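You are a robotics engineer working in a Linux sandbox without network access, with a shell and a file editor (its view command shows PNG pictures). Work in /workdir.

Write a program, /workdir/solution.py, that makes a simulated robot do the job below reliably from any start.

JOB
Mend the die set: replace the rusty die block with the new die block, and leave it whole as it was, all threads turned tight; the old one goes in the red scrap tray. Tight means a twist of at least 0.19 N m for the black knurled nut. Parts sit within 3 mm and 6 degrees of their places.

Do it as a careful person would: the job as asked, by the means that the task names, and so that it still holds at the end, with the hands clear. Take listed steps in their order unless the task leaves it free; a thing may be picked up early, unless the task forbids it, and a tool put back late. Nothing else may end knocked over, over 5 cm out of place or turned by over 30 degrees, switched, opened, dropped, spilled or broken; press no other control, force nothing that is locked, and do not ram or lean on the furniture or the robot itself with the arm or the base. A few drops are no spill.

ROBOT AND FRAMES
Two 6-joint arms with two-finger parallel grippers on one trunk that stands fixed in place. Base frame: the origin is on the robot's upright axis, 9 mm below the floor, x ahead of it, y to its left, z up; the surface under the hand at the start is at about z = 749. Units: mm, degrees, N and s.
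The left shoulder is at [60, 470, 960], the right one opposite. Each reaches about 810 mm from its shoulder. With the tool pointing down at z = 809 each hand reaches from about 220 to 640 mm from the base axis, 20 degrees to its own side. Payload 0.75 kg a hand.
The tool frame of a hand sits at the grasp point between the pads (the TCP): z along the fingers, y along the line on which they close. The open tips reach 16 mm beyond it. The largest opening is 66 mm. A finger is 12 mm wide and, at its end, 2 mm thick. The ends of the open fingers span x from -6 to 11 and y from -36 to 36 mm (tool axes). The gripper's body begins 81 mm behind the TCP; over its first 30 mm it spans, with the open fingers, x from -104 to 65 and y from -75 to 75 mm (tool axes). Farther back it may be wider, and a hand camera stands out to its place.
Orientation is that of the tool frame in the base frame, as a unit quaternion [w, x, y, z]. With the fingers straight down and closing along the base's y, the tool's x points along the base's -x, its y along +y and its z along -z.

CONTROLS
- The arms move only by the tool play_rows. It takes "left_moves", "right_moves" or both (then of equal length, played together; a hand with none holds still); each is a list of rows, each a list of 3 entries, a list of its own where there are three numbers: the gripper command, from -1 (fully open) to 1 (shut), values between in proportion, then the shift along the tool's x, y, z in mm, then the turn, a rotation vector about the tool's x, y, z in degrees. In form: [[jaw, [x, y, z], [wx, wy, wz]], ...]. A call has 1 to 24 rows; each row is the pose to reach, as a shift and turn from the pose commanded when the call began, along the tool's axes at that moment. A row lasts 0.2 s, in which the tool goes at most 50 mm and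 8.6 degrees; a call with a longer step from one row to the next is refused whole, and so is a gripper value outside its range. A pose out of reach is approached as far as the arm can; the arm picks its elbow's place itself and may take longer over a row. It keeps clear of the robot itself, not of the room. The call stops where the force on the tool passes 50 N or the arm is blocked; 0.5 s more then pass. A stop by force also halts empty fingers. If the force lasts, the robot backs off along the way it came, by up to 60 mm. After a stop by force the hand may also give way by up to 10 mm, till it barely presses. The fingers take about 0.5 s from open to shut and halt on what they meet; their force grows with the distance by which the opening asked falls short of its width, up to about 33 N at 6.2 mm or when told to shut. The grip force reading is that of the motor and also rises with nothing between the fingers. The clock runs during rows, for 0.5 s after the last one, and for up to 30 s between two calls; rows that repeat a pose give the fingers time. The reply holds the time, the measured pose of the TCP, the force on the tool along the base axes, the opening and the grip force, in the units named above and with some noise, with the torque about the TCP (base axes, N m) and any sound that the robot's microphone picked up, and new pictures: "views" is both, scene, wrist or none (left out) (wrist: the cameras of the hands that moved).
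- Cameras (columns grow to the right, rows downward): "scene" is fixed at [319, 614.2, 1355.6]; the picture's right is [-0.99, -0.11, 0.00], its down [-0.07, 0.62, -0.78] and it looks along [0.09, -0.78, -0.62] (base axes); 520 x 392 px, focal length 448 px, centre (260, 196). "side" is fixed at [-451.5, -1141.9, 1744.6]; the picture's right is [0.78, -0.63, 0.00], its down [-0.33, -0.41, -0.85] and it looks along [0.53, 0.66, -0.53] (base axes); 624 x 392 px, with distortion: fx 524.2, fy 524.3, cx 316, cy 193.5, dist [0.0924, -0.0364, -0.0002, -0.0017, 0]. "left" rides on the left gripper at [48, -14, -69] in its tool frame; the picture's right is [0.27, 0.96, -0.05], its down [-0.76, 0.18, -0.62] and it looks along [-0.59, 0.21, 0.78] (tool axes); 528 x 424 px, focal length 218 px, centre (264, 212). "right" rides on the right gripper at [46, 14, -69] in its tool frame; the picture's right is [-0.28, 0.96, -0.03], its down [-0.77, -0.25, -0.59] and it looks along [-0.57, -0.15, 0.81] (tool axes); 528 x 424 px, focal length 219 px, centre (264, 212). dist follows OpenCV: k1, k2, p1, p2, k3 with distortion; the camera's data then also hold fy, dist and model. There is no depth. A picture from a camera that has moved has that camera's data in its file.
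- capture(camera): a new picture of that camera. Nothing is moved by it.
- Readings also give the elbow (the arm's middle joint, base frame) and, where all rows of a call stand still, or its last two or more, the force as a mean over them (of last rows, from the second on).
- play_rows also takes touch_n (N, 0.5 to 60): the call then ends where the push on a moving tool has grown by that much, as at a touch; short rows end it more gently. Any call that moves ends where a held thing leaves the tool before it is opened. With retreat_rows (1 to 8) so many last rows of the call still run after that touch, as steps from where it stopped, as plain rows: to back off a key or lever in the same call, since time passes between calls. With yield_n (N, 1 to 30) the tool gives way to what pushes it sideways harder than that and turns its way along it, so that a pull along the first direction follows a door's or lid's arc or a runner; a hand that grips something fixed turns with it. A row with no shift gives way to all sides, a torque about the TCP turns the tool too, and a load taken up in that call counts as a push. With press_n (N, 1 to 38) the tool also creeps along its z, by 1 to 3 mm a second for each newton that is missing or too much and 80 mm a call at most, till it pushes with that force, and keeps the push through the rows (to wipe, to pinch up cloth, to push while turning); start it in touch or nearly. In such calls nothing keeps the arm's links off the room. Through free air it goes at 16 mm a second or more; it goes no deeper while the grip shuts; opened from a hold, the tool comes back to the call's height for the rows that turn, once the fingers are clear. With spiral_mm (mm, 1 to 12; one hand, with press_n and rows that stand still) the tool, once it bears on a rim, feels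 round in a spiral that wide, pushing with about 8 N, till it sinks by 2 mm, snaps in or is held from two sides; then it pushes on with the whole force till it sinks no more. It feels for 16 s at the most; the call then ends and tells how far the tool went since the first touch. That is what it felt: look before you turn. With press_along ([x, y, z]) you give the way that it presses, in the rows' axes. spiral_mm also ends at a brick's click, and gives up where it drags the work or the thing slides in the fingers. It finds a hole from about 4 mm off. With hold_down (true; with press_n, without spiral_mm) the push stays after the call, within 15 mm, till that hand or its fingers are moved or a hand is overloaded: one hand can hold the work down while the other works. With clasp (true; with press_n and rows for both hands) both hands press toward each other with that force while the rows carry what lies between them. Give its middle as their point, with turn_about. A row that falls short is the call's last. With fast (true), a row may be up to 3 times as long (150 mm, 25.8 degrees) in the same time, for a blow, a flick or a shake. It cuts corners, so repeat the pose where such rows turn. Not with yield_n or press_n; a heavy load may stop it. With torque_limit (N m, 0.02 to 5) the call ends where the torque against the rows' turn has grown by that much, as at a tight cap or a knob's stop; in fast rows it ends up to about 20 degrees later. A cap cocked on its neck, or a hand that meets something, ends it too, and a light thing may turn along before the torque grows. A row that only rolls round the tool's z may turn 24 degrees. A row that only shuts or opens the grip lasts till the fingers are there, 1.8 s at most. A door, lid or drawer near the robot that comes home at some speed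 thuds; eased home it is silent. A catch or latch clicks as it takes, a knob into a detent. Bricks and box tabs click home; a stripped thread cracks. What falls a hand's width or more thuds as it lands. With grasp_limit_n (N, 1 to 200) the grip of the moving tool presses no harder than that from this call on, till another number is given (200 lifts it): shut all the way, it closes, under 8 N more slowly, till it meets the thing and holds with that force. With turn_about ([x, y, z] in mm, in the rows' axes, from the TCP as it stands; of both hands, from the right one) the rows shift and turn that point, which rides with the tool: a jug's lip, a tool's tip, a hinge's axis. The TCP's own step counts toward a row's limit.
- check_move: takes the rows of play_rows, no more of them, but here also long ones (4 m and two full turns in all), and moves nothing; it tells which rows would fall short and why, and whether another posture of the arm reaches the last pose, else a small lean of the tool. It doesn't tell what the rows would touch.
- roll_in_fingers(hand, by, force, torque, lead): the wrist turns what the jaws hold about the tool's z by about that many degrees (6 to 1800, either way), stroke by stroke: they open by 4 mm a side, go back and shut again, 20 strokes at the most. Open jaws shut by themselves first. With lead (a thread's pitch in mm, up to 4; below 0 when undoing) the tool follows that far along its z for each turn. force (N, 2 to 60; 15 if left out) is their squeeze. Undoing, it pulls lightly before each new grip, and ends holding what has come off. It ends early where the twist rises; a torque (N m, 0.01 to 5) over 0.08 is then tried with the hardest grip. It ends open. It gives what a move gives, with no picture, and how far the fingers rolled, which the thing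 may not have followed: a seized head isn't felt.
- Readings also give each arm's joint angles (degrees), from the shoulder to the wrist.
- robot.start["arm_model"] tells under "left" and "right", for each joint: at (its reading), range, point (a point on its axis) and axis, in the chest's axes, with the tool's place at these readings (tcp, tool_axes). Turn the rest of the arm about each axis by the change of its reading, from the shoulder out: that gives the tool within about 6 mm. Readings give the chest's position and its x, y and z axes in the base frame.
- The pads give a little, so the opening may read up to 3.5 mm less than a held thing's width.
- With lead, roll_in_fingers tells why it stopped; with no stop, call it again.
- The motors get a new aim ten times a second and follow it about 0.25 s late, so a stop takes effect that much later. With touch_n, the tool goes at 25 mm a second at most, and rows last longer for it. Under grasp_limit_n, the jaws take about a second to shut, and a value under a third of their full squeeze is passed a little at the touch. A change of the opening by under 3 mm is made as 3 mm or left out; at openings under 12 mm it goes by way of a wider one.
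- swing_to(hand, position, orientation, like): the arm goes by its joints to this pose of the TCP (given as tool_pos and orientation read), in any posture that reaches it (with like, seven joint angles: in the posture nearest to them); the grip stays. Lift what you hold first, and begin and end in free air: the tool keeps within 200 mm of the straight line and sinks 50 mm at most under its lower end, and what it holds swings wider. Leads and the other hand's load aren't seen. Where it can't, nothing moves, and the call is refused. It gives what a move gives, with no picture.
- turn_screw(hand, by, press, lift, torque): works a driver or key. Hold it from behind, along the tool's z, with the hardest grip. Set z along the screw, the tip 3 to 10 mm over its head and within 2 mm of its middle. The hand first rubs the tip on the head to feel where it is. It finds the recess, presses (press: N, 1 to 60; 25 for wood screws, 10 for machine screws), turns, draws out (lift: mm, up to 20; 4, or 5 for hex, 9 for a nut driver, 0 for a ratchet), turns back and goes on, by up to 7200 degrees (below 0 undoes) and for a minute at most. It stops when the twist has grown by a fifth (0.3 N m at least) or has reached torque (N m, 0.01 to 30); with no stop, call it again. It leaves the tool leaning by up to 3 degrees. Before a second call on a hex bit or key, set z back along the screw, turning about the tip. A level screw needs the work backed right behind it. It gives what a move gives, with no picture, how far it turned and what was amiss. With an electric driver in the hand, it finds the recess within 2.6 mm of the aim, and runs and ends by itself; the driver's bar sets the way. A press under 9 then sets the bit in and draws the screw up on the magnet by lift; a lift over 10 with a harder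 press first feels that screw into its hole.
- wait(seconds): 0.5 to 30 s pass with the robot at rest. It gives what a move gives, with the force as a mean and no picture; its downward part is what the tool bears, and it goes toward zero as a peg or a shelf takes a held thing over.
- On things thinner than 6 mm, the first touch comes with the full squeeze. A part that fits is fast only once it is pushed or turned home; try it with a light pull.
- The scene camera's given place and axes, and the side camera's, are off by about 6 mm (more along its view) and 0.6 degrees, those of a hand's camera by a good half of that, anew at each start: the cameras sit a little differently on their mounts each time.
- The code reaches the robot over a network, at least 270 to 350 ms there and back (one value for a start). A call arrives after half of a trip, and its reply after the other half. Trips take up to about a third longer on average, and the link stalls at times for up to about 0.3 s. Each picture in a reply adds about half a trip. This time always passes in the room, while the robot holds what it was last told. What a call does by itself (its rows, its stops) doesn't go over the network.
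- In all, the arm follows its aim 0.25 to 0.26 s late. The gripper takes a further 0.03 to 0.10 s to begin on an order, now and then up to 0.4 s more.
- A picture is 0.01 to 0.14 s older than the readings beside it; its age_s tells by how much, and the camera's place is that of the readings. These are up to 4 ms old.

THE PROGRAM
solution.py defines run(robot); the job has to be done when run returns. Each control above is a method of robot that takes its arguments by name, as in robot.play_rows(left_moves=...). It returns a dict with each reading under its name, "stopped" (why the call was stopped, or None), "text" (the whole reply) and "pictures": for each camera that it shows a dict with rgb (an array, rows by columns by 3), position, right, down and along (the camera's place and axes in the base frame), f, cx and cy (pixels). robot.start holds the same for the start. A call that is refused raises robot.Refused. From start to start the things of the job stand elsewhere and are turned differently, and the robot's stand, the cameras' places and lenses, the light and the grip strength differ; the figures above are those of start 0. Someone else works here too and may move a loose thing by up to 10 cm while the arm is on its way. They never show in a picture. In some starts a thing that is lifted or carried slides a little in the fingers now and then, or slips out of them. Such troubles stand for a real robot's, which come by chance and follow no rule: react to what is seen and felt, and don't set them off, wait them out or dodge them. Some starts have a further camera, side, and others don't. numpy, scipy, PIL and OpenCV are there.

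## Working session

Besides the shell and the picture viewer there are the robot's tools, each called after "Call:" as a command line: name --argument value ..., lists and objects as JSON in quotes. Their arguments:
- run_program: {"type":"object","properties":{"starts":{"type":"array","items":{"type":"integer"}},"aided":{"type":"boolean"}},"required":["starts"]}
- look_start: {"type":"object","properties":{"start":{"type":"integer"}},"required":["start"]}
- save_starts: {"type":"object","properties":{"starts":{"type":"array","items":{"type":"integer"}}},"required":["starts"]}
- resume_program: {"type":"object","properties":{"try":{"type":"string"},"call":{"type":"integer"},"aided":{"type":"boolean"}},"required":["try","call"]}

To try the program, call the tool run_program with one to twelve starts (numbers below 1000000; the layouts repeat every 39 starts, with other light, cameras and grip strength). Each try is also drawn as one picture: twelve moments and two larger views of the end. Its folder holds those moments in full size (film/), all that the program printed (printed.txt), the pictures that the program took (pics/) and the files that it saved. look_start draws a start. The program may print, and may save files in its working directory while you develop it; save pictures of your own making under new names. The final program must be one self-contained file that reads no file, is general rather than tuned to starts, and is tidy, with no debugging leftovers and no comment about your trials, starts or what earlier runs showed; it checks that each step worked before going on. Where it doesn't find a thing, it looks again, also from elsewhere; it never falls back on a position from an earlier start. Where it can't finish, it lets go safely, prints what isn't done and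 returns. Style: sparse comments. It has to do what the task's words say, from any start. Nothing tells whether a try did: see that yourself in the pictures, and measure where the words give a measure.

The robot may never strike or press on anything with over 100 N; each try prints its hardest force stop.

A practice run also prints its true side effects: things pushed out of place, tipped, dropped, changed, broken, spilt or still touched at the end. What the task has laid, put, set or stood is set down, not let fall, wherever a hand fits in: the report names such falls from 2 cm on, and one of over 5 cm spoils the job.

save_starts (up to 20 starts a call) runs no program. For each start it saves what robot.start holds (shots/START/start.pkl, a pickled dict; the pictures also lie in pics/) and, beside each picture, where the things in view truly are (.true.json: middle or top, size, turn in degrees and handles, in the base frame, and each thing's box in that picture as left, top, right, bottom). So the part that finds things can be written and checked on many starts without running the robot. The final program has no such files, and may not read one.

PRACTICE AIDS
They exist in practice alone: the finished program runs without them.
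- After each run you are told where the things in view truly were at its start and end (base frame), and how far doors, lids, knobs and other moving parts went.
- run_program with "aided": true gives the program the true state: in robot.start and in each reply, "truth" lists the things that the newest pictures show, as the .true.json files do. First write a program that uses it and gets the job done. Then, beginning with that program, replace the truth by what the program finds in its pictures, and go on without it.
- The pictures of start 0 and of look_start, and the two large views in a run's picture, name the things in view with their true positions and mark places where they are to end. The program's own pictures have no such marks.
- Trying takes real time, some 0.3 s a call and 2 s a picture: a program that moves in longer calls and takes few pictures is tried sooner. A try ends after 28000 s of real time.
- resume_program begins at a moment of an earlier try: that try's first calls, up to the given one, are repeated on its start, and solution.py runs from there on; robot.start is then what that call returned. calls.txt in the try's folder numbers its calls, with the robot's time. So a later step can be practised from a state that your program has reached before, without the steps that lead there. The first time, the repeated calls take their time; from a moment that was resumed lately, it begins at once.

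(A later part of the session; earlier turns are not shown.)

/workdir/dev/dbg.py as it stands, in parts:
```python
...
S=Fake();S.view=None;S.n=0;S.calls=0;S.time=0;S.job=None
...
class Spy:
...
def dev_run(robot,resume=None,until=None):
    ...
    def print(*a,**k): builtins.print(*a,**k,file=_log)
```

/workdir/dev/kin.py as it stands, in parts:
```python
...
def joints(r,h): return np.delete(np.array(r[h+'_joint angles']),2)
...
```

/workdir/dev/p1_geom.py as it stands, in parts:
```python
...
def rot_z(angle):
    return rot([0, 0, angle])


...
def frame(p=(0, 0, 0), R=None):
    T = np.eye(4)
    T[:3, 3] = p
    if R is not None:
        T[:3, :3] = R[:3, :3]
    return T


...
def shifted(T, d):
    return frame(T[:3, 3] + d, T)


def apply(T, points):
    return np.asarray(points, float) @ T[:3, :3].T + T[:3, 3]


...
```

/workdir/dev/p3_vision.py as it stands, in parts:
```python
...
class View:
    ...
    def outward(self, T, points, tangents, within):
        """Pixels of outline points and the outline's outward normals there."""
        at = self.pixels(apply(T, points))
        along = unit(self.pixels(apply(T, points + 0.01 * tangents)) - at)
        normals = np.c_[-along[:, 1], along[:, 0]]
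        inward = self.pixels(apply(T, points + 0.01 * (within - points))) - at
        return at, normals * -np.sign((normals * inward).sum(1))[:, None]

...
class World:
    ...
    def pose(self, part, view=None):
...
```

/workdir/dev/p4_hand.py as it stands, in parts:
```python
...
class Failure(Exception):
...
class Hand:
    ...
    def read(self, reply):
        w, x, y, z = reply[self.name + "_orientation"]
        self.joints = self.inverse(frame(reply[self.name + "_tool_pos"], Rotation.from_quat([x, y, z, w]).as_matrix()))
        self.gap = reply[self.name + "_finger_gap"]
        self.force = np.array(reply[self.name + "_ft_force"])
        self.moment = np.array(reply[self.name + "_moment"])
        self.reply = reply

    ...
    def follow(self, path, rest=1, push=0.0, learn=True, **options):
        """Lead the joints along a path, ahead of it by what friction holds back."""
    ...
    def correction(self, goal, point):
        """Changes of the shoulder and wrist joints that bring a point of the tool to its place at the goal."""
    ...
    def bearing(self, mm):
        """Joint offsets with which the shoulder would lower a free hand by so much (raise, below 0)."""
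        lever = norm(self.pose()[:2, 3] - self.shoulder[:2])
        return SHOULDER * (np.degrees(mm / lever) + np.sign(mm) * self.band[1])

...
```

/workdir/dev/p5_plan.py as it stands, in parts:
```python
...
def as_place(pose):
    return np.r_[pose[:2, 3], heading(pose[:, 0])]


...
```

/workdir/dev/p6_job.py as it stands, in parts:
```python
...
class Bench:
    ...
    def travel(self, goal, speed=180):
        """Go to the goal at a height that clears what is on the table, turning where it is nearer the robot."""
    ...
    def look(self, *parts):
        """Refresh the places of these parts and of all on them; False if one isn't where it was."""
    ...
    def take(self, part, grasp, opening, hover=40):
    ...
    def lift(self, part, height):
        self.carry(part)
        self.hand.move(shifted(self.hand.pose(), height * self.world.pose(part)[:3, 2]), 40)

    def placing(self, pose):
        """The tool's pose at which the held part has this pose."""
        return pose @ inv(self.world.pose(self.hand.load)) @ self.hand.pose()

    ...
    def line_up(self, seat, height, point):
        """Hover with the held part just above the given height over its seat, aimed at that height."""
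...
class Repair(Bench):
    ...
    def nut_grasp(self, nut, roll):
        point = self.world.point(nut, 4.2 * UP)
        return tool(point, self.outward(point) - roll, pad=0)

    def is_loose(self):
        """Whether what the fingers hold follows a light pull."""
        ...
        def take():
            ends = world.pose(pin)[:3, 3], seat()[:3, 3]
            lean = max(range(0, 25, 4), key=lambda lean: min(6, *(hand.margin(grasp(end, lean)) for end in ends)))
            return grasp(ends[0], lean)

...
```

```bash
cd /workdir && cat dev/p6_job.py
```

```text
# ---------------------------------------------------------------- handling

DOWN = np.diag([-1.0, 1.0, -1.0])
PAD_X = 4.0
TRAVEL_HEIGHT = 110.0
SEATED = [0.25, 0.25, 0.2, 0.3, 0.1, 0.2]
ON_TABLE = [3, 3, 0.2, 0.2, 0.2, 2]
PUSHED = np.array([1.5, 1.5, 0, 0, 0, 0.7])
SLID = np.array([0.7, 0.03, 0.7, 0.1, 1.0, 0.05])
LOOKOUTS = ((420, -180), (290, -180), (420, -420), (290, -420), (380, 20), (530, -300), (380, -620))


def tool(point, yaw, lean=0.0, pad=PAD_X):
    """The tool with its fingertips at the point and its camera looking toward yaw, leaning back from there."""
    return frame(point, rot_z(yaw) @ DOWN @ rot_y(-lean)) @ frame([-pad, 0, -TIP_Z])


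def level(T):
    return frame(T[:3, 3], rot_z(heading(T[:, 0])))


class Bench:
    """Looking at, taking, carrying and fitting the parts."""

    def __init__(self, robot):
        self.world = world = World()
        self.left, self.right = Hand(robot, "left", world), Hand(robot, "right", world)
        self.sole, self.retainer, self.tray = make_sole(), make_retainer(), make_tray()
        self.old = make_block("rusty die block", BROWNS, RUST, False)
        self.new = make_block("new die block", GREYS, STEEL, True)
        self.nuts, self.pins = [make_nut() for _ in STUDS], [make_pin() for _ in PINS]
        self.unseen = {self.sole, self.new, self.tray}
        for part in (self.sole, self.new, self.tray):
            world.put(part, None, frame([0, 0, 1e4]), ON_TABLE)
        world.put(self.retainer, self.sole, frame([0, 0, RETAINER_SEAT]), SEATED)
        for nut, x in zip(self.nuts, STUDS):
            world.put(nut, self.sole, frame([x, 0, NUT_SEAT + 0.5]), [0.2, 0.2, 0.6, 0.2, 0.2, 0.1])
        self.hand, self.calibrated, self.views = None, [], []

    def outward(self, point):
        return heading(point - self.hand.shoulder)

    def across(self, pose):
        """The heading square to a part that leads away from the shoulder."""
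        outward = self.outward(pose[:3, 3])
        return outward + wrap(heading(pose[:, 1]) - outward, 180)

    def travel(self, goal, speed=180):
        """Go to the goal at a height that clears what is on the table, turning where it is nearer the robot."""
        hand, here = self.hand, self.hand.pose()
        far = difference(goal, here)
        if norm(far[:2]) > 15 or norm(far[3:]) > 10:
            start, end = (shifted(T, max(self.world.table + TRAVEL_HEIGHT - T[2, 3], 0) * UP) for T in (here, goal))
            stops = [start, end]
            if hand.load is not None and not hand.load.round and max(start[0, 3], end[0, 3]) > 460:
                back = np.array([max(start[0, 3], end[0, 3]) - 450, 0, 0])
                stops.insert(1, shifted(max(stops, key=lambda T: T[0, 3]), -back))
            for stop in stops:
                if min(norm(difference(stop, T)) for T in (hand.pose(), goal)) > 4:
                    hand.move(stop, speed)
        hand.move(goal, speed)

    def face(self, point, orientation, distance, ahead=20):
        """Point the camera at a spot, leaning out as far as the arm's reach demands."""
        sideways = rot_z(self.outward(point))[:, 1]
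        poses = [frame(point, rot(-lean * sideways) @ orientation[:3, :3]) @ frame([-ahead, 0, -distance])
                 for lean in range(0, 50, 3)]
        self.travel(max(poses, key=lambda T: min(self.hand.margin(T), 4)), 220)

    def picture(self):
        self.views.append(self.hand.view())
        return self.views[-1]

    def look(self, *parts):
        """Refresh the places of these parts and of all on them; False if one isn't where it was."""
        world, view, all_there = self.world, self.picture(), True
        for part in parts:
            before = world.belief.snapshot()
            for factor in (1, 6):
                world.belief.loosen(part, factor * (SLID if part is self.hand.load else PUSHED))
                found = world.fit(view, world.riders(part))
                bodies = [match for rider, match in found.items() if rider is part or not rider.round]
                seen, good = np.sum([(match.seen, match.good) for match in bodies], 0)
                holes_astray = not part.round and found[part].hole_good < 0.35 * found[part].hole_seen - 3
                SHOW(view, part, found)
                if good >= 0.5 * seen and not holes_astray:
                    break
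                world.belief.restore(before)
            else:
                all_there = False
        return all_there

    def overlook(self, spot):
        self.face(np.r_[spot, self.world.table], DOWN, 375, -10)
        return self.picture()

    def search(self, part):
        """Find a loose part from high up, and make sure of it from nearer by."""
        world, rest = self.world, 12.0 * (part is self.new)
        places = [(x, y if self.hand is self.right else -y) for x, y in LOOKOUTS]
        if part not in self.unseen:
            places.insert(0, world.pose(part)[:2, 3])
        for spot in places:
            view = self.overlook(spot)
            before = world.belief.snapshot()
            if world.find(view, part, [min(spot[0], 400), spot[1]], 210, rest, 0.5):
                hint = level(world.pose(part))
                world.belief.restore(before)
                self.face(hint[:3, 3], rot_z(self.across(hint)) @ DOWN, 140 if part.round else 220)
                if world.find(self.picture(), part, hint[:3, 3], 130, rest):
                    self.unseen.discard(part)
                    return
        raise Failure(f"the {part.name} was not found")

    def use(self, hand):
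        """Work with this hand from now on; the first time, gauge its arm on the die set."""
        world = self.world
        if hand is not self.hand:
            self.hand = self.left if hand is self.right else self.right
            self.stand_clear()
            self.hand = hand
        if hand not in self.calibrated:
            known = world.pose(self.sole)
            self.search(self.sole)
            for distance, turn in ((100, 70), (80, -60)):
                across = self.across(world.pose(self.sole))
                self.face(world.point(self.sole, NUT_SEAT * UP), rot_z(across + turn) @ DOWN, distance)
                if not self.look(self.sole):
                    self.search(self.sole)
            miss = difference(known, world.pose(self.sole))[[0, 1, 5]]
            if self.calibrated and norm(miss * [1, 1, 8]) < 40:
                world.belief.observe(self.sole, [0, 1, 5], miss, [2, 2, 0.5])
            self.calibrated.append(hand)

    def stand_clear(self):
        self.travel(frame([330, 0.9 * self.hand.shoulder[1], self.world.table + 300], DOWN), 220)

    def bar_grasp(self, height, *stations, hand=None, offsets=(0,)):
        """The grasp of a bar, in its own frame, with which the arm reaches one pose of each station."""
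        hand, options = hand or self.hand, []
        for x in offsets:
            for yaw in (0, 180):
                for lean in range(0, 31, 5):
                    grasp = tool([x * self.world.scale, 0, height * self.world.scale + lean / 12], yaw, lean)
                    margin = min(max(hand.margin(T @ grasp) for T in poses) for poses in stations)
                    roll = abs(hand.solve(stations[-1][0] @ grasp)[5])
                    options.append((min(margin, 6) - lean / 20 - abs(x) / 60 - roll / 300, grasp))
        return max(options, key=lambda option: option[0])

    def approach(self, part, grasp, opening, hover=40):
        """Bring the open fingers over the part, following it if it has been moved."""
        base = part
        while base.parent is not None:
            base = base.parent
        self.hand.opening = opening
        for _ in range(4):
            self.travel(shifted(grasp(), hover * UP))
            if not self.look(base):
                self.search(base)
            elif norm(difference(shifted(grasp(), hover * UP), self.hand.pose())) < 8:
                return
        raise Failure(f"the hand did not get over the {part.name}")

    def take(self, part, grasp, opening, hover=40):
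        hand, world = self.hand, self.world
        for _ in range(3):
            self.approach(part, grasp, opening, hover)
            goal = grasp()
            hand.move(goal, 50)
            if abs(difference(goal, hand.pose())[2]) > 1.5:
                hand.move(goal, 30)
            hand.aim(goal, tolerance=0.15)
            hand.grip(0, grasp_limit_n=200)
            DEBUG("take", part.name, difference(hand.pose(), goal), hand.gap)
            if abs(hand.gap + 1.5 - world.scale * part.size[1]) < 3:
                return
            hand.grip(opening)
        raise Failure(f"the fingers did not get hold of the {part.name}")

    def carry(self, part):
        """From now on the part rides in the fingers, which have squared it up."""
        hand, world = self.hand, self.world
        held = inv(hand.pose()) @ world.pose(part)
        up = unit(held[:3, 2] * [1, 0, 1])
        side = np.array([0, 1.0 if part.round else np.sign(held[1, 1]), 0])
        world.put(part, hand, frame(held[:3, 3] * [1, 0, 1], np.c_[np.cross(side, up), side, up]),
                  [0.5, 0.15, 0.7, 0.5, 0.7, 0.4])
        hand.load, hand.unladen = part, hand.sag.copy()
        if not part.round:
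            hand.sag[1:3] += np.array([0.045, 0.02]) * part.size[2]
            hand.doubt[1:5, 0, 0] += [0.2, 0.1, 0.02, 0.02]

    def lift(self, part, height):
        self.carry(part)
        self.hand.move(shifted(self.hand.pose(), height * self.world.pose(part)[:3, 2]), 40)

    def placing(self, pose):
        """The tool's pose at which the held part has this pose."""
        return pose @ inv(self.world.pose(self.hand.load)) @ self.hand.pose()

    def let_go(self, opening, rise=45):
        hand = self.hand
        if hand.load is not None:
            hand.load, hand.sag = None, hand.unladen
            hand.doubt[1:3, 0, 0] += 0.02
        hand.grip(opening)
        hand.move(shifted(hand.pose(), rise * UP), 80)

    def set_down(self, place, opening=44, floor=0.0):
        hand, world, part = self.hand, self.world, self.hand.load
        spot = np.r_[place[:2], world.table + floor - 1]
        yaws = [self.outward(spot)] if part.round else [place[2], place[2] + 180]
        goal = max((self.placing(frame(spot, rot_z(yaw))) for yaw in yaws),
                   key=lambda T: min(hand.margin(T), 6) - abs(hand.solve(T)[5] - hand.joints[5]) / 200)
        self.travel(shifted(goal, 25 * UP), 130)
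        hand.move(goal, 40)
        if hand.pose()[2, 3] > goal[2, 3] + 3:
            hand.move(goal, 30)
        DEBUG("set", part.name, difference(hand.pose(), goal), hand.gap)
        rest = level(world.pose(part))
        rest[2, 3] = floor
        world.put(part, None, rest, ON_TABLE)
        self.let_go(opening)

    def line_up(self, seat, height, point):
        """Hover with the held part just above the given height over its seat, aimed at that height."""
        hand = self.hand

        def goal(above):
            return self.placing(shifted(seat(), (height * self.world.scale + above) * UP))

        for attempt in range(6):
            miss = difference(goal(3.5), hand.pose())
            near = norm(miss[:2]) < 3 and -2.5 < miss[2] < 1.5 and norm(miss[3:5]) < 1.0
            if not near:
                hand.move(goal(3.5), 30)
            else:
                hand.aim(goal(0), point())
            if not self.look(self.sole, hand.load):
                return None
            change = hand.correction(goal(0), point())
            DEBUG("  line", near, difference(goal(0), hand.pose()), change[3:])
            if near and (abs(change[3:]) < [0.12, 0.12, 0.3]).all():
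                break
        return goal(0)

    def enter(self, goal, point, depth):
        """Lower the held part onto its opening with the shoulder alone, rubbing round till it sinks in."""
        hand = self.hand
        start = hand.joints.copy()
        drop = hand.correction(shifted(goal, -(depth + 2) * UP), point) * SHOULDER
        hand.follow([start + t * drop for t in np.linspace(0.2, 1, 5)], learn=False)
        for radius in (0.3, 0.55, None):
            sunk = goal[2, 3] - hand.pose()[2, 3]
            DEBUG("  enter", round(sunk, 1), hand.force)
            if sunk > depth or radius is None:
                return sunk > depth
            circle = [radius * np.array([0, 0, 0, 1.5 * np.sin(a), np.cos(a), 1.5 * np.sin(a / 2)])
                      for a in np.arange(22) * np.pi / 3.6] + [np.zeros(6)]
            hand.follow([start + drop + wiggle for wiggle in circle], learn=False)

    def fit_on(self, seat, entries, tip=0.0):
        """Put the held part on its seat; entries are the heights over it at which it must slip into a fit."""
        hand, world, part = self.hand, self.world, self.hand.load

        def point():
            return apply(inv(hand.pose()), world.point(part, tip * UP))

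        for _ in range(4):
            self.travel(self.placing(shifted(seat(), (entries[0] * world.scale + 14) * UP)), 130)
            if not self.look(self.sole):
                self.search(self.sole)
                continue
            self.look(part)
            for height in entries:
                goal = self.line_up(seat, height, point)
                if goal is None or not self.enter(goal, point(), 3.0):
                    break
            else:
                for _ in range(3):
                    hand.move(self.placing(shifted(seat(), -2 * UP)), 25)
                    DEBUG("  seat", difference(hand.pose(), self.placing(seat())), hand.force)
                    if world.pose(part)[2, 3] < seat()[2, 3] + 1.5:
                        return
        raise Failure(f"the {part.name} would not go onto its seat")


# ---------------------------------------------------------------- the job

STROKE = 150.0
TIGHT_TWIST = 0.32


class Repair(Bench):
    def __init__(self, robot):
        super().__init__(robot)
        self.table, self.parking = None, {}

    def survey(self):
        world = self.world
        self.use(self.right)
        self.overlook(LOOKOUTS[1])
        self.search(self.new)
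        self.table = Table(world, self.views, self.sole, self.left, self.right)
        new = world.pose(self.new)
        self.slide_set(self.table.work_place(abs(wrap(heading(new[:, 0]) - self.outward(new[:3, 3]), 180)) < 22), 1)
        self.use(self.right)
        self.face(world.point(self.sole, NUT_SEAT * UP), rot_z(self.across(world.pose(self.sole))) @ DOWN, 100)
        if not self.look(self.sole):
            self.search(self.sole)
        places, _ = self.table.arrange(as_place(world.pose(self.sole)))
        self.parking = dict(zip([self.old, self.retainer] + self.nuts, places))
        DEBUG("parking", places, _)

    def slide_set(self, place, tolerance):
        """Slide the whole die set over the table by its retainer."""
        world = self.world
        for _ in range(3):
            here, there = world.pose(self.sole), frame([*place[:2], world.table], rot_z(place[2]))
            DEBUG("slide", difference(there, here))
            if norm(difference(there, here) * [1, 1, 0, 0, 0, 2]) < tolerance:
                return

            def grasp(hand):
                return self.bar_grasp(RETAINER_SEAT - 4, [there], [here], hand=hand, offsets=(0, -92, 92))

            self.use(self.left if grasp(self.left)[0] > grasp(self.right)[0] + 1 else self.right)
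            hand, held = self.hand, grasp(self.hand)[1]
            self.take(self.retainer, lambda: world.pose(self.sole) @ held, 50)
            goal = there @ inv(world.pose(self.sole)) @ hand.pose()
            relative = inv(hand.pose()) @ world.pose(self.sole)
            hand.move(goal, 50, learn=False)
            lag = hand.solve(goal) - hand.joints
            hand.follow([hand.solve(goal)], rest=2, push=np.clip(lag * [1, 0, 1, 0, 0, 1], -5, 5), learn=False)
            DEBUG("slid", lag, difference(hand.pose(), goal), hand.force)
            hand.follow([hand.joints], learn=False)
            moved = level(hand.pose() @ relative)
            moved[2, 3] = 0
            world.put(self.sole, None, moved, ON_TABLE)
            self.let_go(50, 60)
            if not self.look(self.sole):
                self.search(self.sole)
            tolerance = max(tolerance, 9)

    def nut_grasp(self, nut, roll):
        point = self.world.point(nut, 4.2 * UP)
        return tool(point, self.outward(point) - roll, pad=0)

    def is_loose(self):
        """Whether what the fingers hold follows a light pull."""
        hand, height = self.hand, self.hand.pose()[2, 3]
        for pull in (6, 9):
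            hand.follow([hand.joints], push=hand.bearing(-pull), learn=False)
            rise = hand.pose()[2, 3] - height
            DEBUG("  rise", round(rise, 1), hand.force[2], hand.sag[1].round(2), hand.band[1].round(2))
            if not 0.5 < rise < 2.2:
                break
        return rise > 2.2

    def wind_back(self, nut, roll):
        """Open the fingers and bring them round the nut for the next stroke."""
        hand = self.hand
        hand.grip(42)
        hand.roll(roll)
        if not self.look(self.sole):
            self.approach(nut, lambda: self.nut_grasp(nut, roll), 42)
        goal = self.nut_grasp(nut, roll)
        for _ in range(2):
            miss = difference(goal, hand.pose())
            if norm(miss[:2]) > 3 or abs(miss[2]) > 1.5 or norm(miss[3:5]) > 1.2:
                hand.move(goal, 40)
        hand.aim(goal, tolerance=0.13)

    def unscrew(self, nut):
        hand, world = self.hand, self.world
        self.take(nut, lambda: self.nut_grasp(nut, STROKE), 44, 30)
        for _ in range(16):
            hand.roll(-STROKE)
            if self.is_loose():
                self.lift(nut, 15)
                return self.set_down(self.parking[nut])
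            nut.origin[2, 3] = min(nut.origin[2, 3] + 0.8, STUD_TOP)
            world.belief.loosen(nut, [0, 0, 0.3, 0, 0, 0])
            self.wind_back(nut, STROKE)
            hand.grip(0)
        raise Failure("a nut would not come off")

    def take_off(self, bar, height, rise):
        world, place = self.world, self.parking[bar]
        ends = [frame([*place[:2], world.table], rot_z(place[2] + turn)) for turn in (0, 180)]
        self.take(bar, lambda: world.pose(bar) @ self.bar_grasp(height, ends, [world.pose(bar)])[1], 46)
        self.lift(bar, rise)
        self.look(self.sole, bar)
        self.set_down(place)

    def take_apart(self):
        for nut in self.nuts:
            self.unscrew(nut)
        CHECK(self, "nuts")
        self.take_off(self.retainer, 0.5, 25)
        self.world.put(self.old, self.sole, frame([0, 0, SOLE_TOP]), SEATED)
        for pin, x in zip(self.pins, PINS):
            self.world.put(pin, self.old, frame([x, 0, BLOCK_HEIGHT]), SEATED)
        self.take_off(self.old, 3, 60)

    def slot_depth(self, view):
        """How strongly a line shows along the middle of the new block's side that faces the camera."""
        T = self.world.to_camera(view, self.new)
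        z, x = np.meshgrid(np.arange(3, 12.1, 0.5), np.arange(-100, 100, 0.5), indexing="ij")
        pixels = view.pixels(apply(T, np.stack([x, np.full_like(x, 11 * np.sign(inv(T)[1, 3])), z], -1)))
        side = cv2.remap(np.float32(view.rgb).mean(2), np.float32(pixels), None, cv2.INTER_CUBIC)
        side = np.log(cv2.blur(side, (13, 1))[:, view.shows(pixels[-1])] + 10)
        below, above = side[:-12] - side[6:-6], side[12:] - side[6:-6]
        line = np.minimum(abs(below), abs(above)) * (below * above > 0)
        return np.percentile(line, 40, axis=1).max() if line.size else 0.0

    def read_new_block(self):
        """Set the new block's frame so that its slotted side is the one meant to face the label."""
        world, new, depths = self.world, self.new, []
        for _ in range(5):
            pose = world.pose(new)
            away = np.sign(np.cos(np.radians(heading(pose[:, 1]) - self.across(pose))))
            self.face(world.point(new, BLOCK_HEIGHT * UP), pose @ tool(UP, 90 * away, 14 + 14 * len(depths)), 70, 0)
            if not self.look(new):
                self.search(new)
                depths = []
                continue
            depths.append(self.slot_depth(self.views[-1]))
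            if len(depths) == 2:
                if (min(depths) > 0.015) != (away > 0):
                    new.origin = new.origin @ frame(R=rot_z(180))
                DEBUG("slot", np.round(depths, 3), as_place(world.pose(new)))
                return
        raise Failure("the slot of the new die block could not be seen")

    def fit_new_block(self):
        world, new = self.world, self.new
        self.read_new_block()

        def seat():
            return world.seat(self.sole, 0, SOLE_TOP)

        self.take(new, lambda: world.pose(new) @ self.bar_grasp(3.5, [world.pose(new)], [seat()])[1], 40)
        self.lift(new, 30)
        self.fit_on(seat, [STUD_TOP - SOLE_TOP, RETAINER_SEAT - SOLE_TOP])
        world.put(new, self.sole, frame([0, 0, SOLE_TOP]), SEATED)
        self.let_go(40)

    def move_pin(self, pin, x):
        world, hand = self.world, self.hand

        def grasp(point, lean):
            return tool(point + (3 + lean / 12) * UP, self.outward(point), lean)

        def seat():
            point = world.point(self.new, [x, 0, BLOCK_HEIGHT])
            return frame(point, rot_z(self.outward(point)))

        def take():
            ends = world.pose(pin)[:3, 3], seat()[:3, 3]
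            lean = max(range(0, 25, 4), key=lambda lean: min(6, *(hand.margin(grasp(end, lean)) for end in ends)))
            return grasp(ends[0], lean)

        self.take(pin, take, 30)
        self.lift(pin, 22)
        self.fit_on(seat, [PIN_SHANK], -PIN_SHANK)
        world.put(pin, self.new, frame([x, 0, BLOCK_HEIGHT]), SEATED)
        self.let_go(30)

    def move_pins(self):
        same_way = np.sign(self.world.pose(self.old)[:3, 0] @ self.world.pose(self.new)[:3, 0])
        for pin, x in zip(self.pins, PINS):
            self.move_pin(pin, x * same_way)

    def fit_retainer(self):
        world, retainer = self.world, self.retainer
        turns = [frame([0, 0, RETAINER_SEAT], rot_z(turn)) for turn in (0, 180)]

        def seat(turn):
            return world.seat(self.sole, 0, RETAINER_SEAT) @ frame(R=turn)

        self.take(retainer, lambda: world.pose(retainer) @ self.bar_grasp(
            1.5, [seat(turn) for turn in turns], [world.pose(retainer)])[1], 44)
        self.lift(retainer, 30)
        turn = min(turns, key=lambda turn: abs(self.hand.solve(self.placing(seat(turn)))[5]))
        self.fit_on(lambda: seat(turn), [STUD_TOP - RETAINER_SEAT])
        world.put(retainer, self.sole, turn, SEATED)
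        self.let_go(44)

    def screw_on(self, nut, x):
        world, hand = self.world, self.hand

        def seat():
            point = world.point(self.sole, [x, 0, STUD_TOP])
            return frame(point, rot_z(self.outward(point) + STROKE))

        def point():
            return apply(inv(hand.pose()), world.pose(nut)[:3, 3])

        self.take(nut, lambda: self.nut_grasp(nut, 0), 44)
        self.lift(nut, 20)
        for _ in range(5):
            self.travel(self.placing(shifted(seat(), 14 * UP)), 130)
            self.look(self.sole, nut)
            goal = self.line_up(seat, 0, point)
            start = hand.joints.copy()
            drop = hand.correction(shifted(goal, -4 * UP), point()) * SHOULDER
            hand.follow([start + t * drop for t in np.linspace(0.2, 1, 5)], learn=False)
            DEBUG("  on", difference(hand.pose(), goal), hand.force)
            hand.roll(STROKE, step=15, push=hand.bearing(3))
            DEBUG("  rolled", hand.pose()[2, 3] - goal[2, 3], hand.moment, TRUTH(hand, "black knurled nut"))
            if not self.is_loose():
                break
        else:
            raise Failure("a nut would not catch on its thread")
        hand.load = None
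        world.put(nut, self.sole, frame([x, 0, STUD_TOP - 1]), [0.2, 0.2, 0.6, 0.2, 0.2, 0.1])
        for _ in range(12):
            self.wind_back(nut, -STROKE)
            hand.grip(0, grasp_limit_n=12)
            free = hand.roll(STROKE, step=15, torque_limit=0.12)
            DEBUG("  stroke", hand.joints[5], hand.moment, TRUTH(hand, "black knurled nut"), TRUTH(hand, "die set sole"))
            nut.origin[2, 3] = max(nut.origin[2, 3] - 0.8, NUT_SEAT)
            if not free:
                break
        self.wind_back(nut, 0)
        hand.grip(0, grasp_limit_n=200)
        start = hand.joints - hand.sag
        for i in range(1, 30):
            hand.play([start + np.eye(6)[5] * i * 1.5] * 2)
            lag = start[5] + 1.5 * i - hand.joints[5]
            DEBUG("  tight", i * 1.5, round(lag, 2), hand.moment, hand.gap, TRUTH(hand, "black knurled nut"), TRUTH(hand, "die set sole"))
            if lag > 2.6:
                break
        hand.follow([hand.joints], learn=False)
        self.let_go(44)

    def screw_nuts_on(self):
        for nut, x in zip(self.nuts, STUDS):
            self.screw_on(nut, x)

    def scrap_old_block(self):
        world, old, tray = self.world, self.old, self.tray
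        self.use(self.left)
        self.search(tray)
        ends = [world.pose(tray) @ frame(R=rot_z(turn)) for turn in (0, 180)]
        self.take(old, lambda: world.pose(old) @ self.bar_grasp(3, ends, [world.pose(old)])[1], 50)
        self.lift(old, 30)
        self.set_down(as_place(world.pose(tray)), 40, 4 * world.scale)

    def put_set_back(self):
        self.slide_set(self.table.home, 15)
        self.stand_clear()


STEPS = ("survey", "take_apart", "fit_new_block", "move_pins", "fit_retainer", "screw_nuts_on", "scrap_old_block", "put_set_back")
```

```bash
cd /workdir && sed -n '/== fit_retainer/,$p' runs/012_start7/log.txt | cut -c1-220 | head -90; sed -n 403,412p runs/012_start7/calls.txt | cut -c1-200
```

```text
== fit_retainer done: call 407 t 674 k 0.926
   f411 nut:67/67(h18/18) 
take nut [-1.16 -0.05  0.56  0.17  0.29  0.18] 22.4
   f419 die:66/89 new:45/45 retainer:56/57 
   f419 nut:40/45(h18/18) [-0.   -0.22 -0.84 -0.35 -0.67 -0.  ]
   f421 die:60/80 new:40/42 retainer:33/38 
   f421 nut:33/45(h18/18) [ 0.04 -0.26 -0.84 -0.31 -0.7  -0.  ]
  line False [ 0.03 -1.49 -0.66  0.48 -0.32 -0.13] [-0.26  0.2   0.21]
   f423 die:63/80 new:41/43 retainer:37/40 
   f423 nut:35/45(h18/18) [ 0.05 -0.29 -0.92 -0.24 -0.82 -0.  ]
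  line False [ 0.73  0.53 -1.49  0.48 -0.52 -0.09] [-0.08 -0.4   0.12]
   f425 die:61/79 new:41/43 retainer:39/40 
   f425 nut:35/45(h18/18) [ 0.03 -0.31 -0.9  -0.17 -0.81 -0.  ]
  line False [ 0.35  0.98 -2.45  0.22 -0.28 -0.13] [ 0.09 -0.47  0.11]
   f427 die:67/79 new:40/42 retainer:38/40 
   f427 nut:36/45(h18/18) [ 0.02 -0.33 -0.82 -0.12 -0.78 -0.  ]
  line True [-0.05  0.84 -0.53 -0.   -0.09  0.07] [ 0.15 -0.21 -0.11]
   f429 die:68/81 new:41/43 retainer:39/40 
   f429 nut:37/45(h18/18) [-0.08 -0.35 -0.77 -0.04 -0.95 -0.  ]
  line False [-0.75  0.44 -4.36  0.13 -0.11  0.05] [ 0.23 -0.3  -0.11]
   f435 die:67/80 new:41/43 retainer:38/40 
   f435 nut:35/45(h18/18) [ 0.01 -0.36 -0.85  0.01 -0.84  0.  ]
  line True [-0.26  0.71 -3.24 -0.06 -0.13  0.1 ] [ 0.16 -0.34 -0.14]
  on [-1.74 -3.86 -5.22 -0.84  0.66 -0.11] [-11.5 -13.5   1.3]
  rolled -6.0504882248734475 [ 0.3  -0.12  0.05] [(413, -56, 806, 68, 1), (307, -244, 754, -108, 0)]
  rise 4.3 -5.9 1.16 1.1
   f443 die:78/108 new:45/47 retainer:60/64 
   f443 nut:40/45(h18/18) [-0.16 -0.38 -0.79  0.06 -1.17  0.  ]
   f445 die:68/80 new:41/43 retainer:37/40 
   f445 nut:33/45(h18/18) [-0.04 -0.4  -0.8   0.12 -0.89  0.  ]
  line False [ 2.7   1.68  0.35  0.29  0.04 -0.09] [-0.28 -0.78  0.19]
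   f447 die:66/81 new:42/44 retainer:41/41 
   f447 nut:35/45(h18/18) [ 0.01 -0.41 -0.92  0.17 -0.91  0.  ]
  line False [ 1.71  1.65 -2.63  0.25 -0.02 -0.11] [-0.07 -0.83  0.15]
   f453 die:65/79 new:41/42 retainer:38/38 
   f453 nut:37/45(h18/18) [-0.06 -0.42 -0.79  0.21 -0.83  0.  ]
  line True [-0.59 -0.14 -2.91 -0.31  0.67 -0.04] [ 0.13 -0.02  0.  ]
   f459 die:63/78 new:41/42 retainer:37/40 
   f459 nut:36/45(h18/18) [-0.   -0.43 -0.81  0.26 -0.73  0.  ]
  line True [ 0.53  0.69 -0.84 -0.34  0.59 -0.05] [ 0.03 -0.23  0.05]
   f461 die:78/97 new:42/44 retainer:38/40 
   f461 nut:35/44(h18/18) [-0.13 -0.44 -0.79  0.29 -1.1   0.  ]
  line False [ 0.99  0.11 -5.46  0.13 -0.42 -0.18] [-0.22 -0.61  0.27]
   f463 die:74/87 new:43/43 retainer:39/39 
   f463 nut:36/44(h18/18) [-0.18 -0.45 -0.75  0.34 -1.22  0.  ]
  line True [-1.07 -0.52 -6.14 -0.14 -0.02 -0.18] [ 0.13 -0.14  0.16]
  on [-0.33 -1.42 -0.27 -0.48  0.45  0.22] [-0.6  0.4  4.2]
  rolled -5.9573521739204125 [ 0.29 -0.12  0.02] [(415, -57, 807, 68, 2), (307, -244, 754, -108, 0)]
  rise 9.7 -3.0 0.98 1.15
   f471 die:78/110 new:48/49 retainer:41/66 
   f471 nut:41/45(h18/18) [-0.25 -0.46 -0.61  0.35 -1.08  0.  ]
   f473 die:78/98 new:43/43 retainer:35/39 
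   f473 nut:36/44(h18/18) [-0.21 -0.47 -0.74  0.37 -1.29  0.  ]
  line False [-0.48 -1.39 -5.85 -0.09 -0.17 -0.16] [-0.16 -0.05  0.22]
   f475 die:80/101 new:43/43 retainer:39/39 
   f475 nut:36/44(h18/18) [-0.21 -0.48 -0.75  0.41 -1.35  0.  ]
  line True [-0.69 -1.05 -5.95 -0.1  -0.07 -0.19] [-0.05 -0.09  0.21]
  on [-0.05 -0.14 -2.36 -0.35  0.4   0.25] [0.3 0.5 3.5]
  rolled -6.874216329451201 [-0.08  0.14 -0.04] [(418, -55, 807, 68, 2), (307, -244, 754, -108, 0)]
  rise 1.3 -6.7 0.75 1.16
  rise 9.1 -4.0 0.75 1.16
   f484 die:82/108 new:48/48 retainer:48/66 
   f484 nut:40/44(h18/18) [-0.3  -0.48 -0.61  0.41 -1.27  0.  ]
   f486 die:71/90 new:42/43 retainer:39/39 
   f486 nut:36/44(h18/18) [-0.23 -0.49 -0.73  0.44 -1.39  0.  ]
  line False [ 0.24 -0.47 -4.06  0.22 -0.03  0.04] [-0.12 -0.25  0.01]
   f489 die:65/81 new:42/43 retainer:37/38 
   f489 nut:36/44(h18/18) [-0.22 -0.5  -0.71  0.46 -1.33  0.  ]
  line True [-0.47 -0.48 -4.15  0.07  0.08 -0.05] [ 0.02 -0.12  0.05]
   f495 die:70/81 new:42/43 retainer:38/38 
   f495 nut:36/44(h18/18) [-0.22 -0.51 -0.7   0.49 -1.3   0.  ]
  line True [-0.54 -0.43 -4.25  0.04  0.05 -0.05] [ 0.05 -0.13  0.05]
   f499 die:69/80 new:41/43 retainer:38/38 
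   f499 nut:36/44(h18/18) [-0.22 -0.51 -0.7   0.52 -1.25  0.  ]
  line True [-0.67 -0.52 -4.01 -0.04  0.08 -0.05] [ 0.05 -0.06  0.05]
  on [-0.04 -1.21 -3.31 -0.55 -0.    0.14] [2.8 3.4 3.9]
  rolled -7.373170566513068 [-0.09  0.21 -0.02] [(417, -56, 806, 68, 3), (307, -244, 754, -108, 0)]
  rise 8.7 -3.4 0.78 1.24
   f507 die:79/108 new:46/47 retainer:52/60 
   f507 nut:38/44(h18/18) [-0.15 -0.53 -0.98  0.62 -1.64  0.  ]
   f509 die:71/80 new:42/42 retainer:35/40 
   f509 nut:39/44(h18/18) [-0.23 -0.54 -0.69  0.63 -1.21  0.  ]
  line False [-1.28  0.27 -3.67  0.2   0.57 -0.15] [ 0.37 -0.09  0.05]
   f515 die:74/81 new:42/43 retainer:39/40 
   f515 nut:37/44(h18/18) [-0.21 -0.55 -0.69  0.66 -1.19  0.  ]
  line True [-0.23  0.24 -3.01  0.2   0.32 -0.05] [ 0.12 -0.22  0.02]
   f520 die:73/80 new:42/42 retainer:34/39 
   f520 nut:38/44(h18/18) [-0.2  -0.55 -0.7   0.68 -1.16  0.  ]
  line True [-0.49 -0.09 -3.06  0.07  0.44 -0.06] [ 0.13 -0.1   0.03]
   f522 die:71/80 new:41/42 retainer:38/39 
403 667.3 s play_rows
404 669.1 s play_rows
405 670.4 s play_rows
406 672.2 s play_rows
407 673.9 s play_rows
408 675.1 s play_rows
409 677.9 s play_rows
410 679.4 s play_rows
411 679.8 s capture
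412 682.1 s play_rows
```

```bash
cd /workdir && ls runs/012_start7/f4[2-9]*.jpg runs/012_start7/f5*.jpg; cat dev/mont.py dev/crop.py
```

```text
runs/012_start7/f421.jpg
runs/012_start7/f423.jpg
runs/012_start7/f425.jpg
runs/012_start7/f427.jpg
runs/012_start7/f429.jpg
runs/012_start7/f435.jpg
runs/012_start7/f443.jpg
runs/012_start7/f445.jpg
runs/012_start7/f447.jpg
runs/012_start7/f453.jpg
runs/012_start7/f459.jpg
runs/012_start7/f461.jpg
runs/012_start7/f463.jpg
runs/012_start7/f471.jpg
runs/012_start7/f473.jpg
runs/012_start7/f475.jpg
runs/012_start7/f484.jpg
runs/012_start7/f486.jpg
runs/012_start7/f489.jpg
runs/012_start7/f495.jpg
runs/012_start7/f499.jpg
runs/012_start7/f507.jpg
runs/012_start7/f509.jpg
runs/012_start7/f515.jpg
runs/012_start7/f520.jpg
runs/012_start7/f522.jpg
runs/012_start7/f524.jpg
runs/012_start7/f526.jpg
import sys,cv2,numpy as np
def mont(ims,cols):
    h=max(i.shape[0] for i in ims);w=max(i.shape[1] for i in ims)
    rows=(len(ims)+cols-1)//cols
    o=np.zeros((rows*h,cols*w,3),np.uint8)
    for k,i in enumerate(ims):
        r,c=divmod(k,cols); o[r*h:r*h+i.shape[0],c*w:c*w+i.shape[1]]=i
    return o
if __name__=='__main__':
    out=sys.argv[1];cols=int(sys.argv[2]);sc=float(sys.argv[3])
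    ims=[]
    for f in sys.argv[4:]:
        i=cv2.imread(f); i=cv2.resize(i,None,fx=sc,fy=sc,interpolation=cv2.INTER_CUBIC if sc>1 else cv2.INTER_AREA)
        cv2.putText(i,f[-28:],(2,12),0,0.4,(0,255,255),1); ims.append(i)
    cv2.imwrite(out,mont(ims,cols))
import sys,cv2
f,x0,y0,x1,y1,sc,out=sys.argv[1:8]
i=cv2.imread(f)[int(y0):int(y1),int(x0):int(x1)]
cv2.imwrite(out,cv2.resize(i,None,fx=float(sc),fy=float(sc),interpolation=cv2.INTER_CUBIC))
```

```bash
cd /workdir && python3 dev/mont.py /tmp/m.png 2 0.75 runs/012_start7/f419.jpg runs/012_start7/f435.jpg runs/012_start7/f499.jpg runs/012_start7/f507.jpg; grep -n -A40 '== survey' runs/012_start7/log.txt | head -5; grep -n 'rise\|take nut\|set nut' runs/012_start7/log.txt | head -30
```

```text
2:take nut [-0.39 -0.02 -2.76 -0.37 -0.08  0.07] 22.4
3:  rise -0.1 -7.4 0.58 1.08
5:  rise 0.2 -4.7 0.61 1.08
7:  rise -0.0 -6.6 0.61 1.08
9:  rise -0.1 -7.0 0.61 1.08
11:  rise 0.1 -7.2 0.62 1.08
13:  rise 1.0 -4.5 0.63 1.09
14:  rise 8.6 -2.9 0.63 1.09
15:set nut [-1.31  0.03  0.05  0.02  0.06  0.03] 22.4
17:take nut [-0.36  0.31  0.43  0.44  0.01  0.04] 23.0
18:  rise -0.1 -12.7 0.56 1.16
20:  rise -0.1 -12.7 0.57 1.16
22:  rise -0.1 -8.4 0.55 1.16
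24:  rise -0.1 -10.9 0.57 1.16
26:  rise 6.8 -5.3 0.48 1.17
27:set nut [-0.42  1.1   0.5  -0.04 -0.23  0.  ] 23.0
165:take nut [-1.16 -0.05  0.56  0.17  0.29  0.18] 22.4
188:  rise 4.3 -5.9 1.16 1.1
211:  rise 9.7 -3.0 0.98 1.15
222:  rise 1.3 -6.7 0.75 1.16
223:  rise 9.1 -4.0 0.75 1.16
240:  rise 8.7 -3.4 0.78 1.24
263:  rise 8.8 -2.9 0.86 1.19
```

View /tmp/m.png

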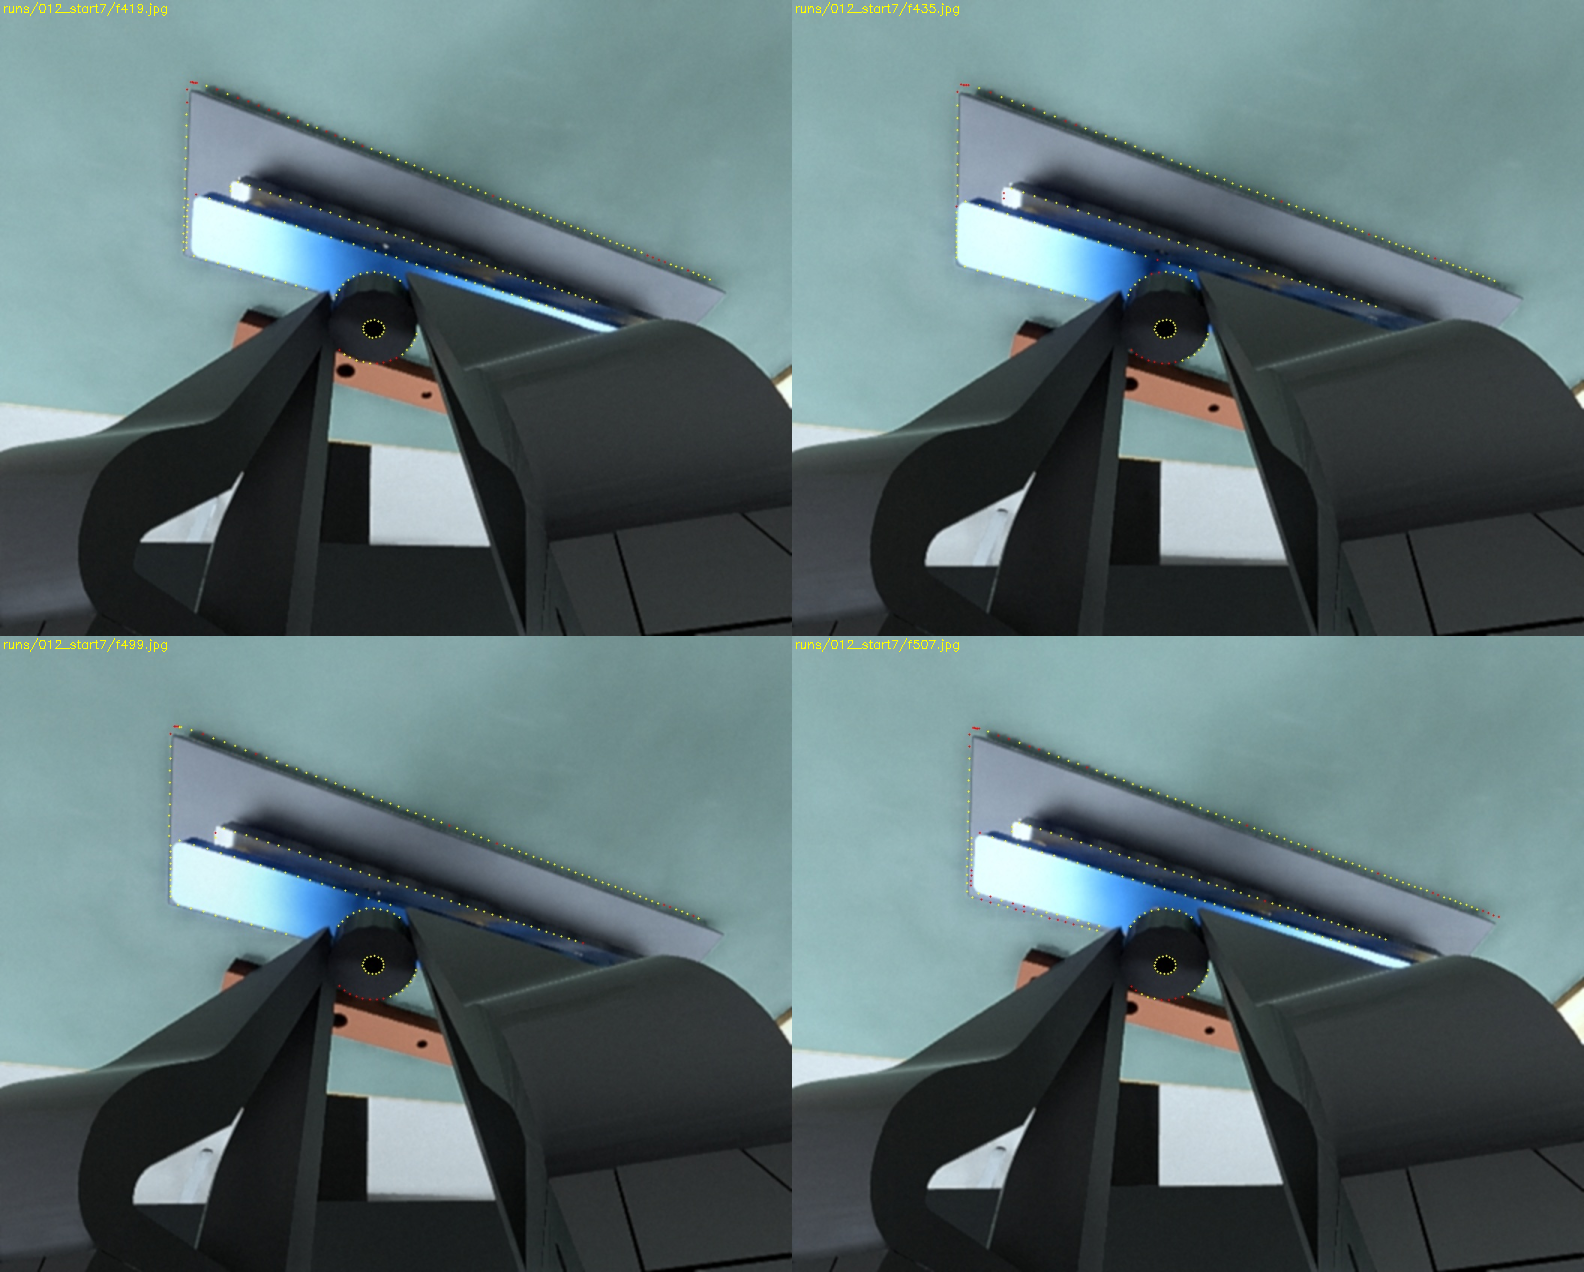

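```bash
cd /workdir && ls runs/012_start7 | grep -v '^[fv][0-9]' ; cat runs/012_start7/printed.txt | tail -5; ls runs/012_start7/pics | tail -5; ls runs/012_start7/film; cat shots/7/pics/*scene*.true.json | head -80
```

```text
calls.txt
ck_fit_new_block.pkl
ck_fit_retainer.pkl
ck_move_pins.pkl
ck_nuts.pkl
ck_take_apart.pkl
film
film.png
log.txt
pics
printed.txt
solution.py
FAILED screw_nuts_on 529 Failure('a nut would not catch on its thread')
578_right.png
580_right.json
580_right.png
582_right.json
582_right.png
00_0s.png
01_39s.png
02_77s.png
03_113s.png
04_159s.png
05_225s.png
06_284s.png
07_391s.png
08_542s.png
09_669s.png
10_781s.png
11_881s.png
{"time_s": 0.0, "things": [{"name": "die set sole", "centre": [452.0, -51.0, 773.0], "size": [263.0, 67.0, 52.0], "yaw": -110.0, "tilt": 0, "foot_top_z": [747.0, 799.0], "box": [189, 188, 306, 248]}, {"name": "new die block", "centre": [503.0, -389.0, 764.0], "size": [219.0, 20.0, 14.0], "yaw": 134.0, "tilt": 5, "foot_top_z": [749.0, 779.0], "box": [261, 128, 306, 168]}, {"name": "punch pin", "centre": [485.0, 43.0, 771.0], "size": [12.0, 12.0, 28.0], "yaw": -110.0, "tilt": 0, "foot_top_z": [757.0, 785.0], "box": [210, 219, 217, 226]}, {"name": "blue retainer", "centre": [452.0, -51.0, 790.0], "size": [226.0, 20.0, 8.0], "yaw": -110.0, "tilt": 0, "foot_top_z": [785.0, 794.0], "box": [204, 174, 291, 221]}, {"name": "black knurled nut", "centre": [469.0, -4.0, 801.0], "size": [24.0, 24.0, 14.0], "yaw": -1.0, "tilt": 0, "foot_top_z": [794.0, 808.0], "box": [226, 193, 239, 205]}, {"name": "black knurled nut", "centre": [435.0, -98.0, 801.0], "size": [24.0, 24.0, 14.0], "yaw": -25.0, "tilt": 0, "foot_top_z": [794.0, 808.0], "box": [262, 176, 274, 187]}, {"name": "rusty die block", "centre": [452.0, -51.0, 763.0], "size": [219.0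, 20.0, 14.0], "yaw": -110.0, "tilt": 0, "foot_top_z": [756.0, 770.0], "box": [206, 186, 290, 235]}, {"name": "red scrap tray", "top": [545.0, 234.0, 750.0], "size": [111.0, 259.0], "yaw": -82.0}, {"name": "red scrap tray", "centre": [545.0, 234.0, 763.0], "size": [120.0, 269.0, 32.0], "yaw": -82.0, "tilt": 0, "foot_top_z": [747.0, 779.0], "box": [18, 242, 220, 325]}, {"name": "die set leaflet", "centre": [733.0, -100.0, 879.0], "size": [420.0, 193.0, 265.0], "yaw": -92.0, "tilt": 0, "foot_top_z": [747.0, 1012.0], "box": [19, 43, 222, 239]}]}
```

```bash
cd /workdir && cat > dev/exp.py <<'EOF'
def rel(job,nut,x,tag):
    w,h=job.world,job.hand
    b=apply(inv(w.seat(job.sole,x,STUD_TOP)),w.pose(nut)[:3,3])
    so=[t for t in h.reply.get('truth') or [] if t['name']=='die set sole']
    nu=[t for t in h.reply.get('truth') or [] if t['name']=='black knurled nut']
    s=''
    if so and nu:
        T=frame([*so[0]['centre'][:2],so[0]['foot_top_z'][1]],rot_z(so[0]['yaw']))
        st=min((apply(T,[a*w.scale,0,0]) for a in STUDS),key=lambda p:norm(p-w.pose(nut)[:3,3]))
        n=min(nu,key=lambda t:norm(t['centre']-st))
        s=f"true {w.pose(job.sole)[:3,:3].T@(n['centre']-st-7.5*w.scale*UP)} yaw {n['yaw']} tilt {n['tilt']} sole {so[0]['centre'][:2]} {so[0]['yaw']}"
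    print(tag,S.calls,'bel',b,s,'F',h.force,'M',h.moment,'gap',h.gap,'q7',h.joints[5].round(1))
def screw_on(self,nut,x):
    world, hand = self.world, self.hand
    def seat():
        point = world.point(self.sole, [x, 0, STUD_TOP])
        return frame(point, rot_z(self.outward(point) + STROKE))
    def point():
        return apply(inv(hand.pose()), world.pose(nut)[:3, 3])
    R=lambda tag:rel(self,nut,x,tag)
    self.take(nut, lambda: self.nut_grasp(nut, 0), 44)
    self.lift(nut, 20)
    print('sole',as_place(world.pose(self.sole)),world.table,world.belief[hand.errors[0]])
    for roll in (0,75,150):
        self.travel(self.placing(shifted(seat()@frame(R=rot_z(roll-150)), 14 * UP)), 130)
        R('pre')
        self.look(self.sole, nut)
        R('hover');print(world.belief[hand.errors[1]],world.belief[self.sole])
    goal = self.line_up(seat, 0, point)
    R('lined')
    start = hand.joints.copy()
    drop = hand.correction(shifted(goal, -6 * UP), point()) * SHOULDER
    for t in np.linspace(0.2, 1, 5):
        hand.follow([start + t * drop], learn=False);R('down')
    self.look(self.sole,nut);R('looked')
    for a in range(-100,160,50):
        hand.roll(a, step=15, push=hand.bearing(3));R('roll')
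    self.look(self.sole,nut);R('looked')
    self.is_loose();R('pulled')
    raise Failure('end')
Repair.screw_on=screw_on
EOF
cat > solution.py <<'EOF'
import sys;sys.path.insert(0,'/workdir/dev')
import dbg
exec(open('/workdir/dev/exp.py').read(),dbg.__dict__)
def run(robot): dbg.dev_run(robot,('012_start7','fit_retainer'))
EOF
```

```text
(no output)
```

Call:
resume_program --try "012_start7" --call 407 --aided true

```text
start 7: the program ran to its end; ended at 760 s after 62 calls; force stops 0; side effects: ds nut1 is still touched; picture: runs/013_start7/film.png
truly, at the start (base frame, mm): die set sole middle [452.0, -51.0, 773.0], turned -110.0 degrees; new die block middle [503.0, -389.0, 764.0], turned 134.0 degrees; punch pin middle [485.0, 43.0, 771.0], turned -110.0 degrees; blue retainer middle [452.0, -51.0, 790.0], turned -110.0 degrees; black knurled nut middle [469.0, -4.0, 801.0], turned -1.0 degrees; black knurled nut middle [435.0, -98.0, 801.0], turned -25.0 degrees; rusty die block middle [452.0, -51.0, 763.0], turned -110.0 degrees; red scrap tray top [545.0, 234.0, 750.0], turned -82.0 degrees; red scrap tray middle [545.0, 234.0, 763.0], turned -82.0 degrees; die set leaflet middle [733.0, -100.0, 879.0], turned -92.0 degrees
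truly, at the end (base frame, mm): die set sole middle [405.0, -100.0, 773.0], turned -102.0 degrees; new die block middle [406.0, -100.0, 763.0], turned -102.0 degrees; punch pin middle [427.0, -2.0, 771.0], turned -113.0 degrees; blue retainer middle [406.0, -101.0, 790.0], turned -102.0 degrees; black knurled nut middle [400.0, -53.0, 806.0], turned 69.0 degrees; black knurled nut middle [307.0, -244.0, 754.0], turned -108.0 degrees; rusty die block middle [329.0, -89.0, 754.0], turned -107.0 degrees; red scrap tray top [545.0, 234.0, 750.0], turned -82.0 degrees; die set leaflet middle [733.0, -100.0, 879.0], turned -92.0 degrees; red scrap tray middle [545.0, 234.0, 763.0], turned -82.0 degrees; spares board middle [425.0, -454.0, 757.0], turned -106.0 degrees
FAILED screw_nuts_on 469 Failure('end')
```

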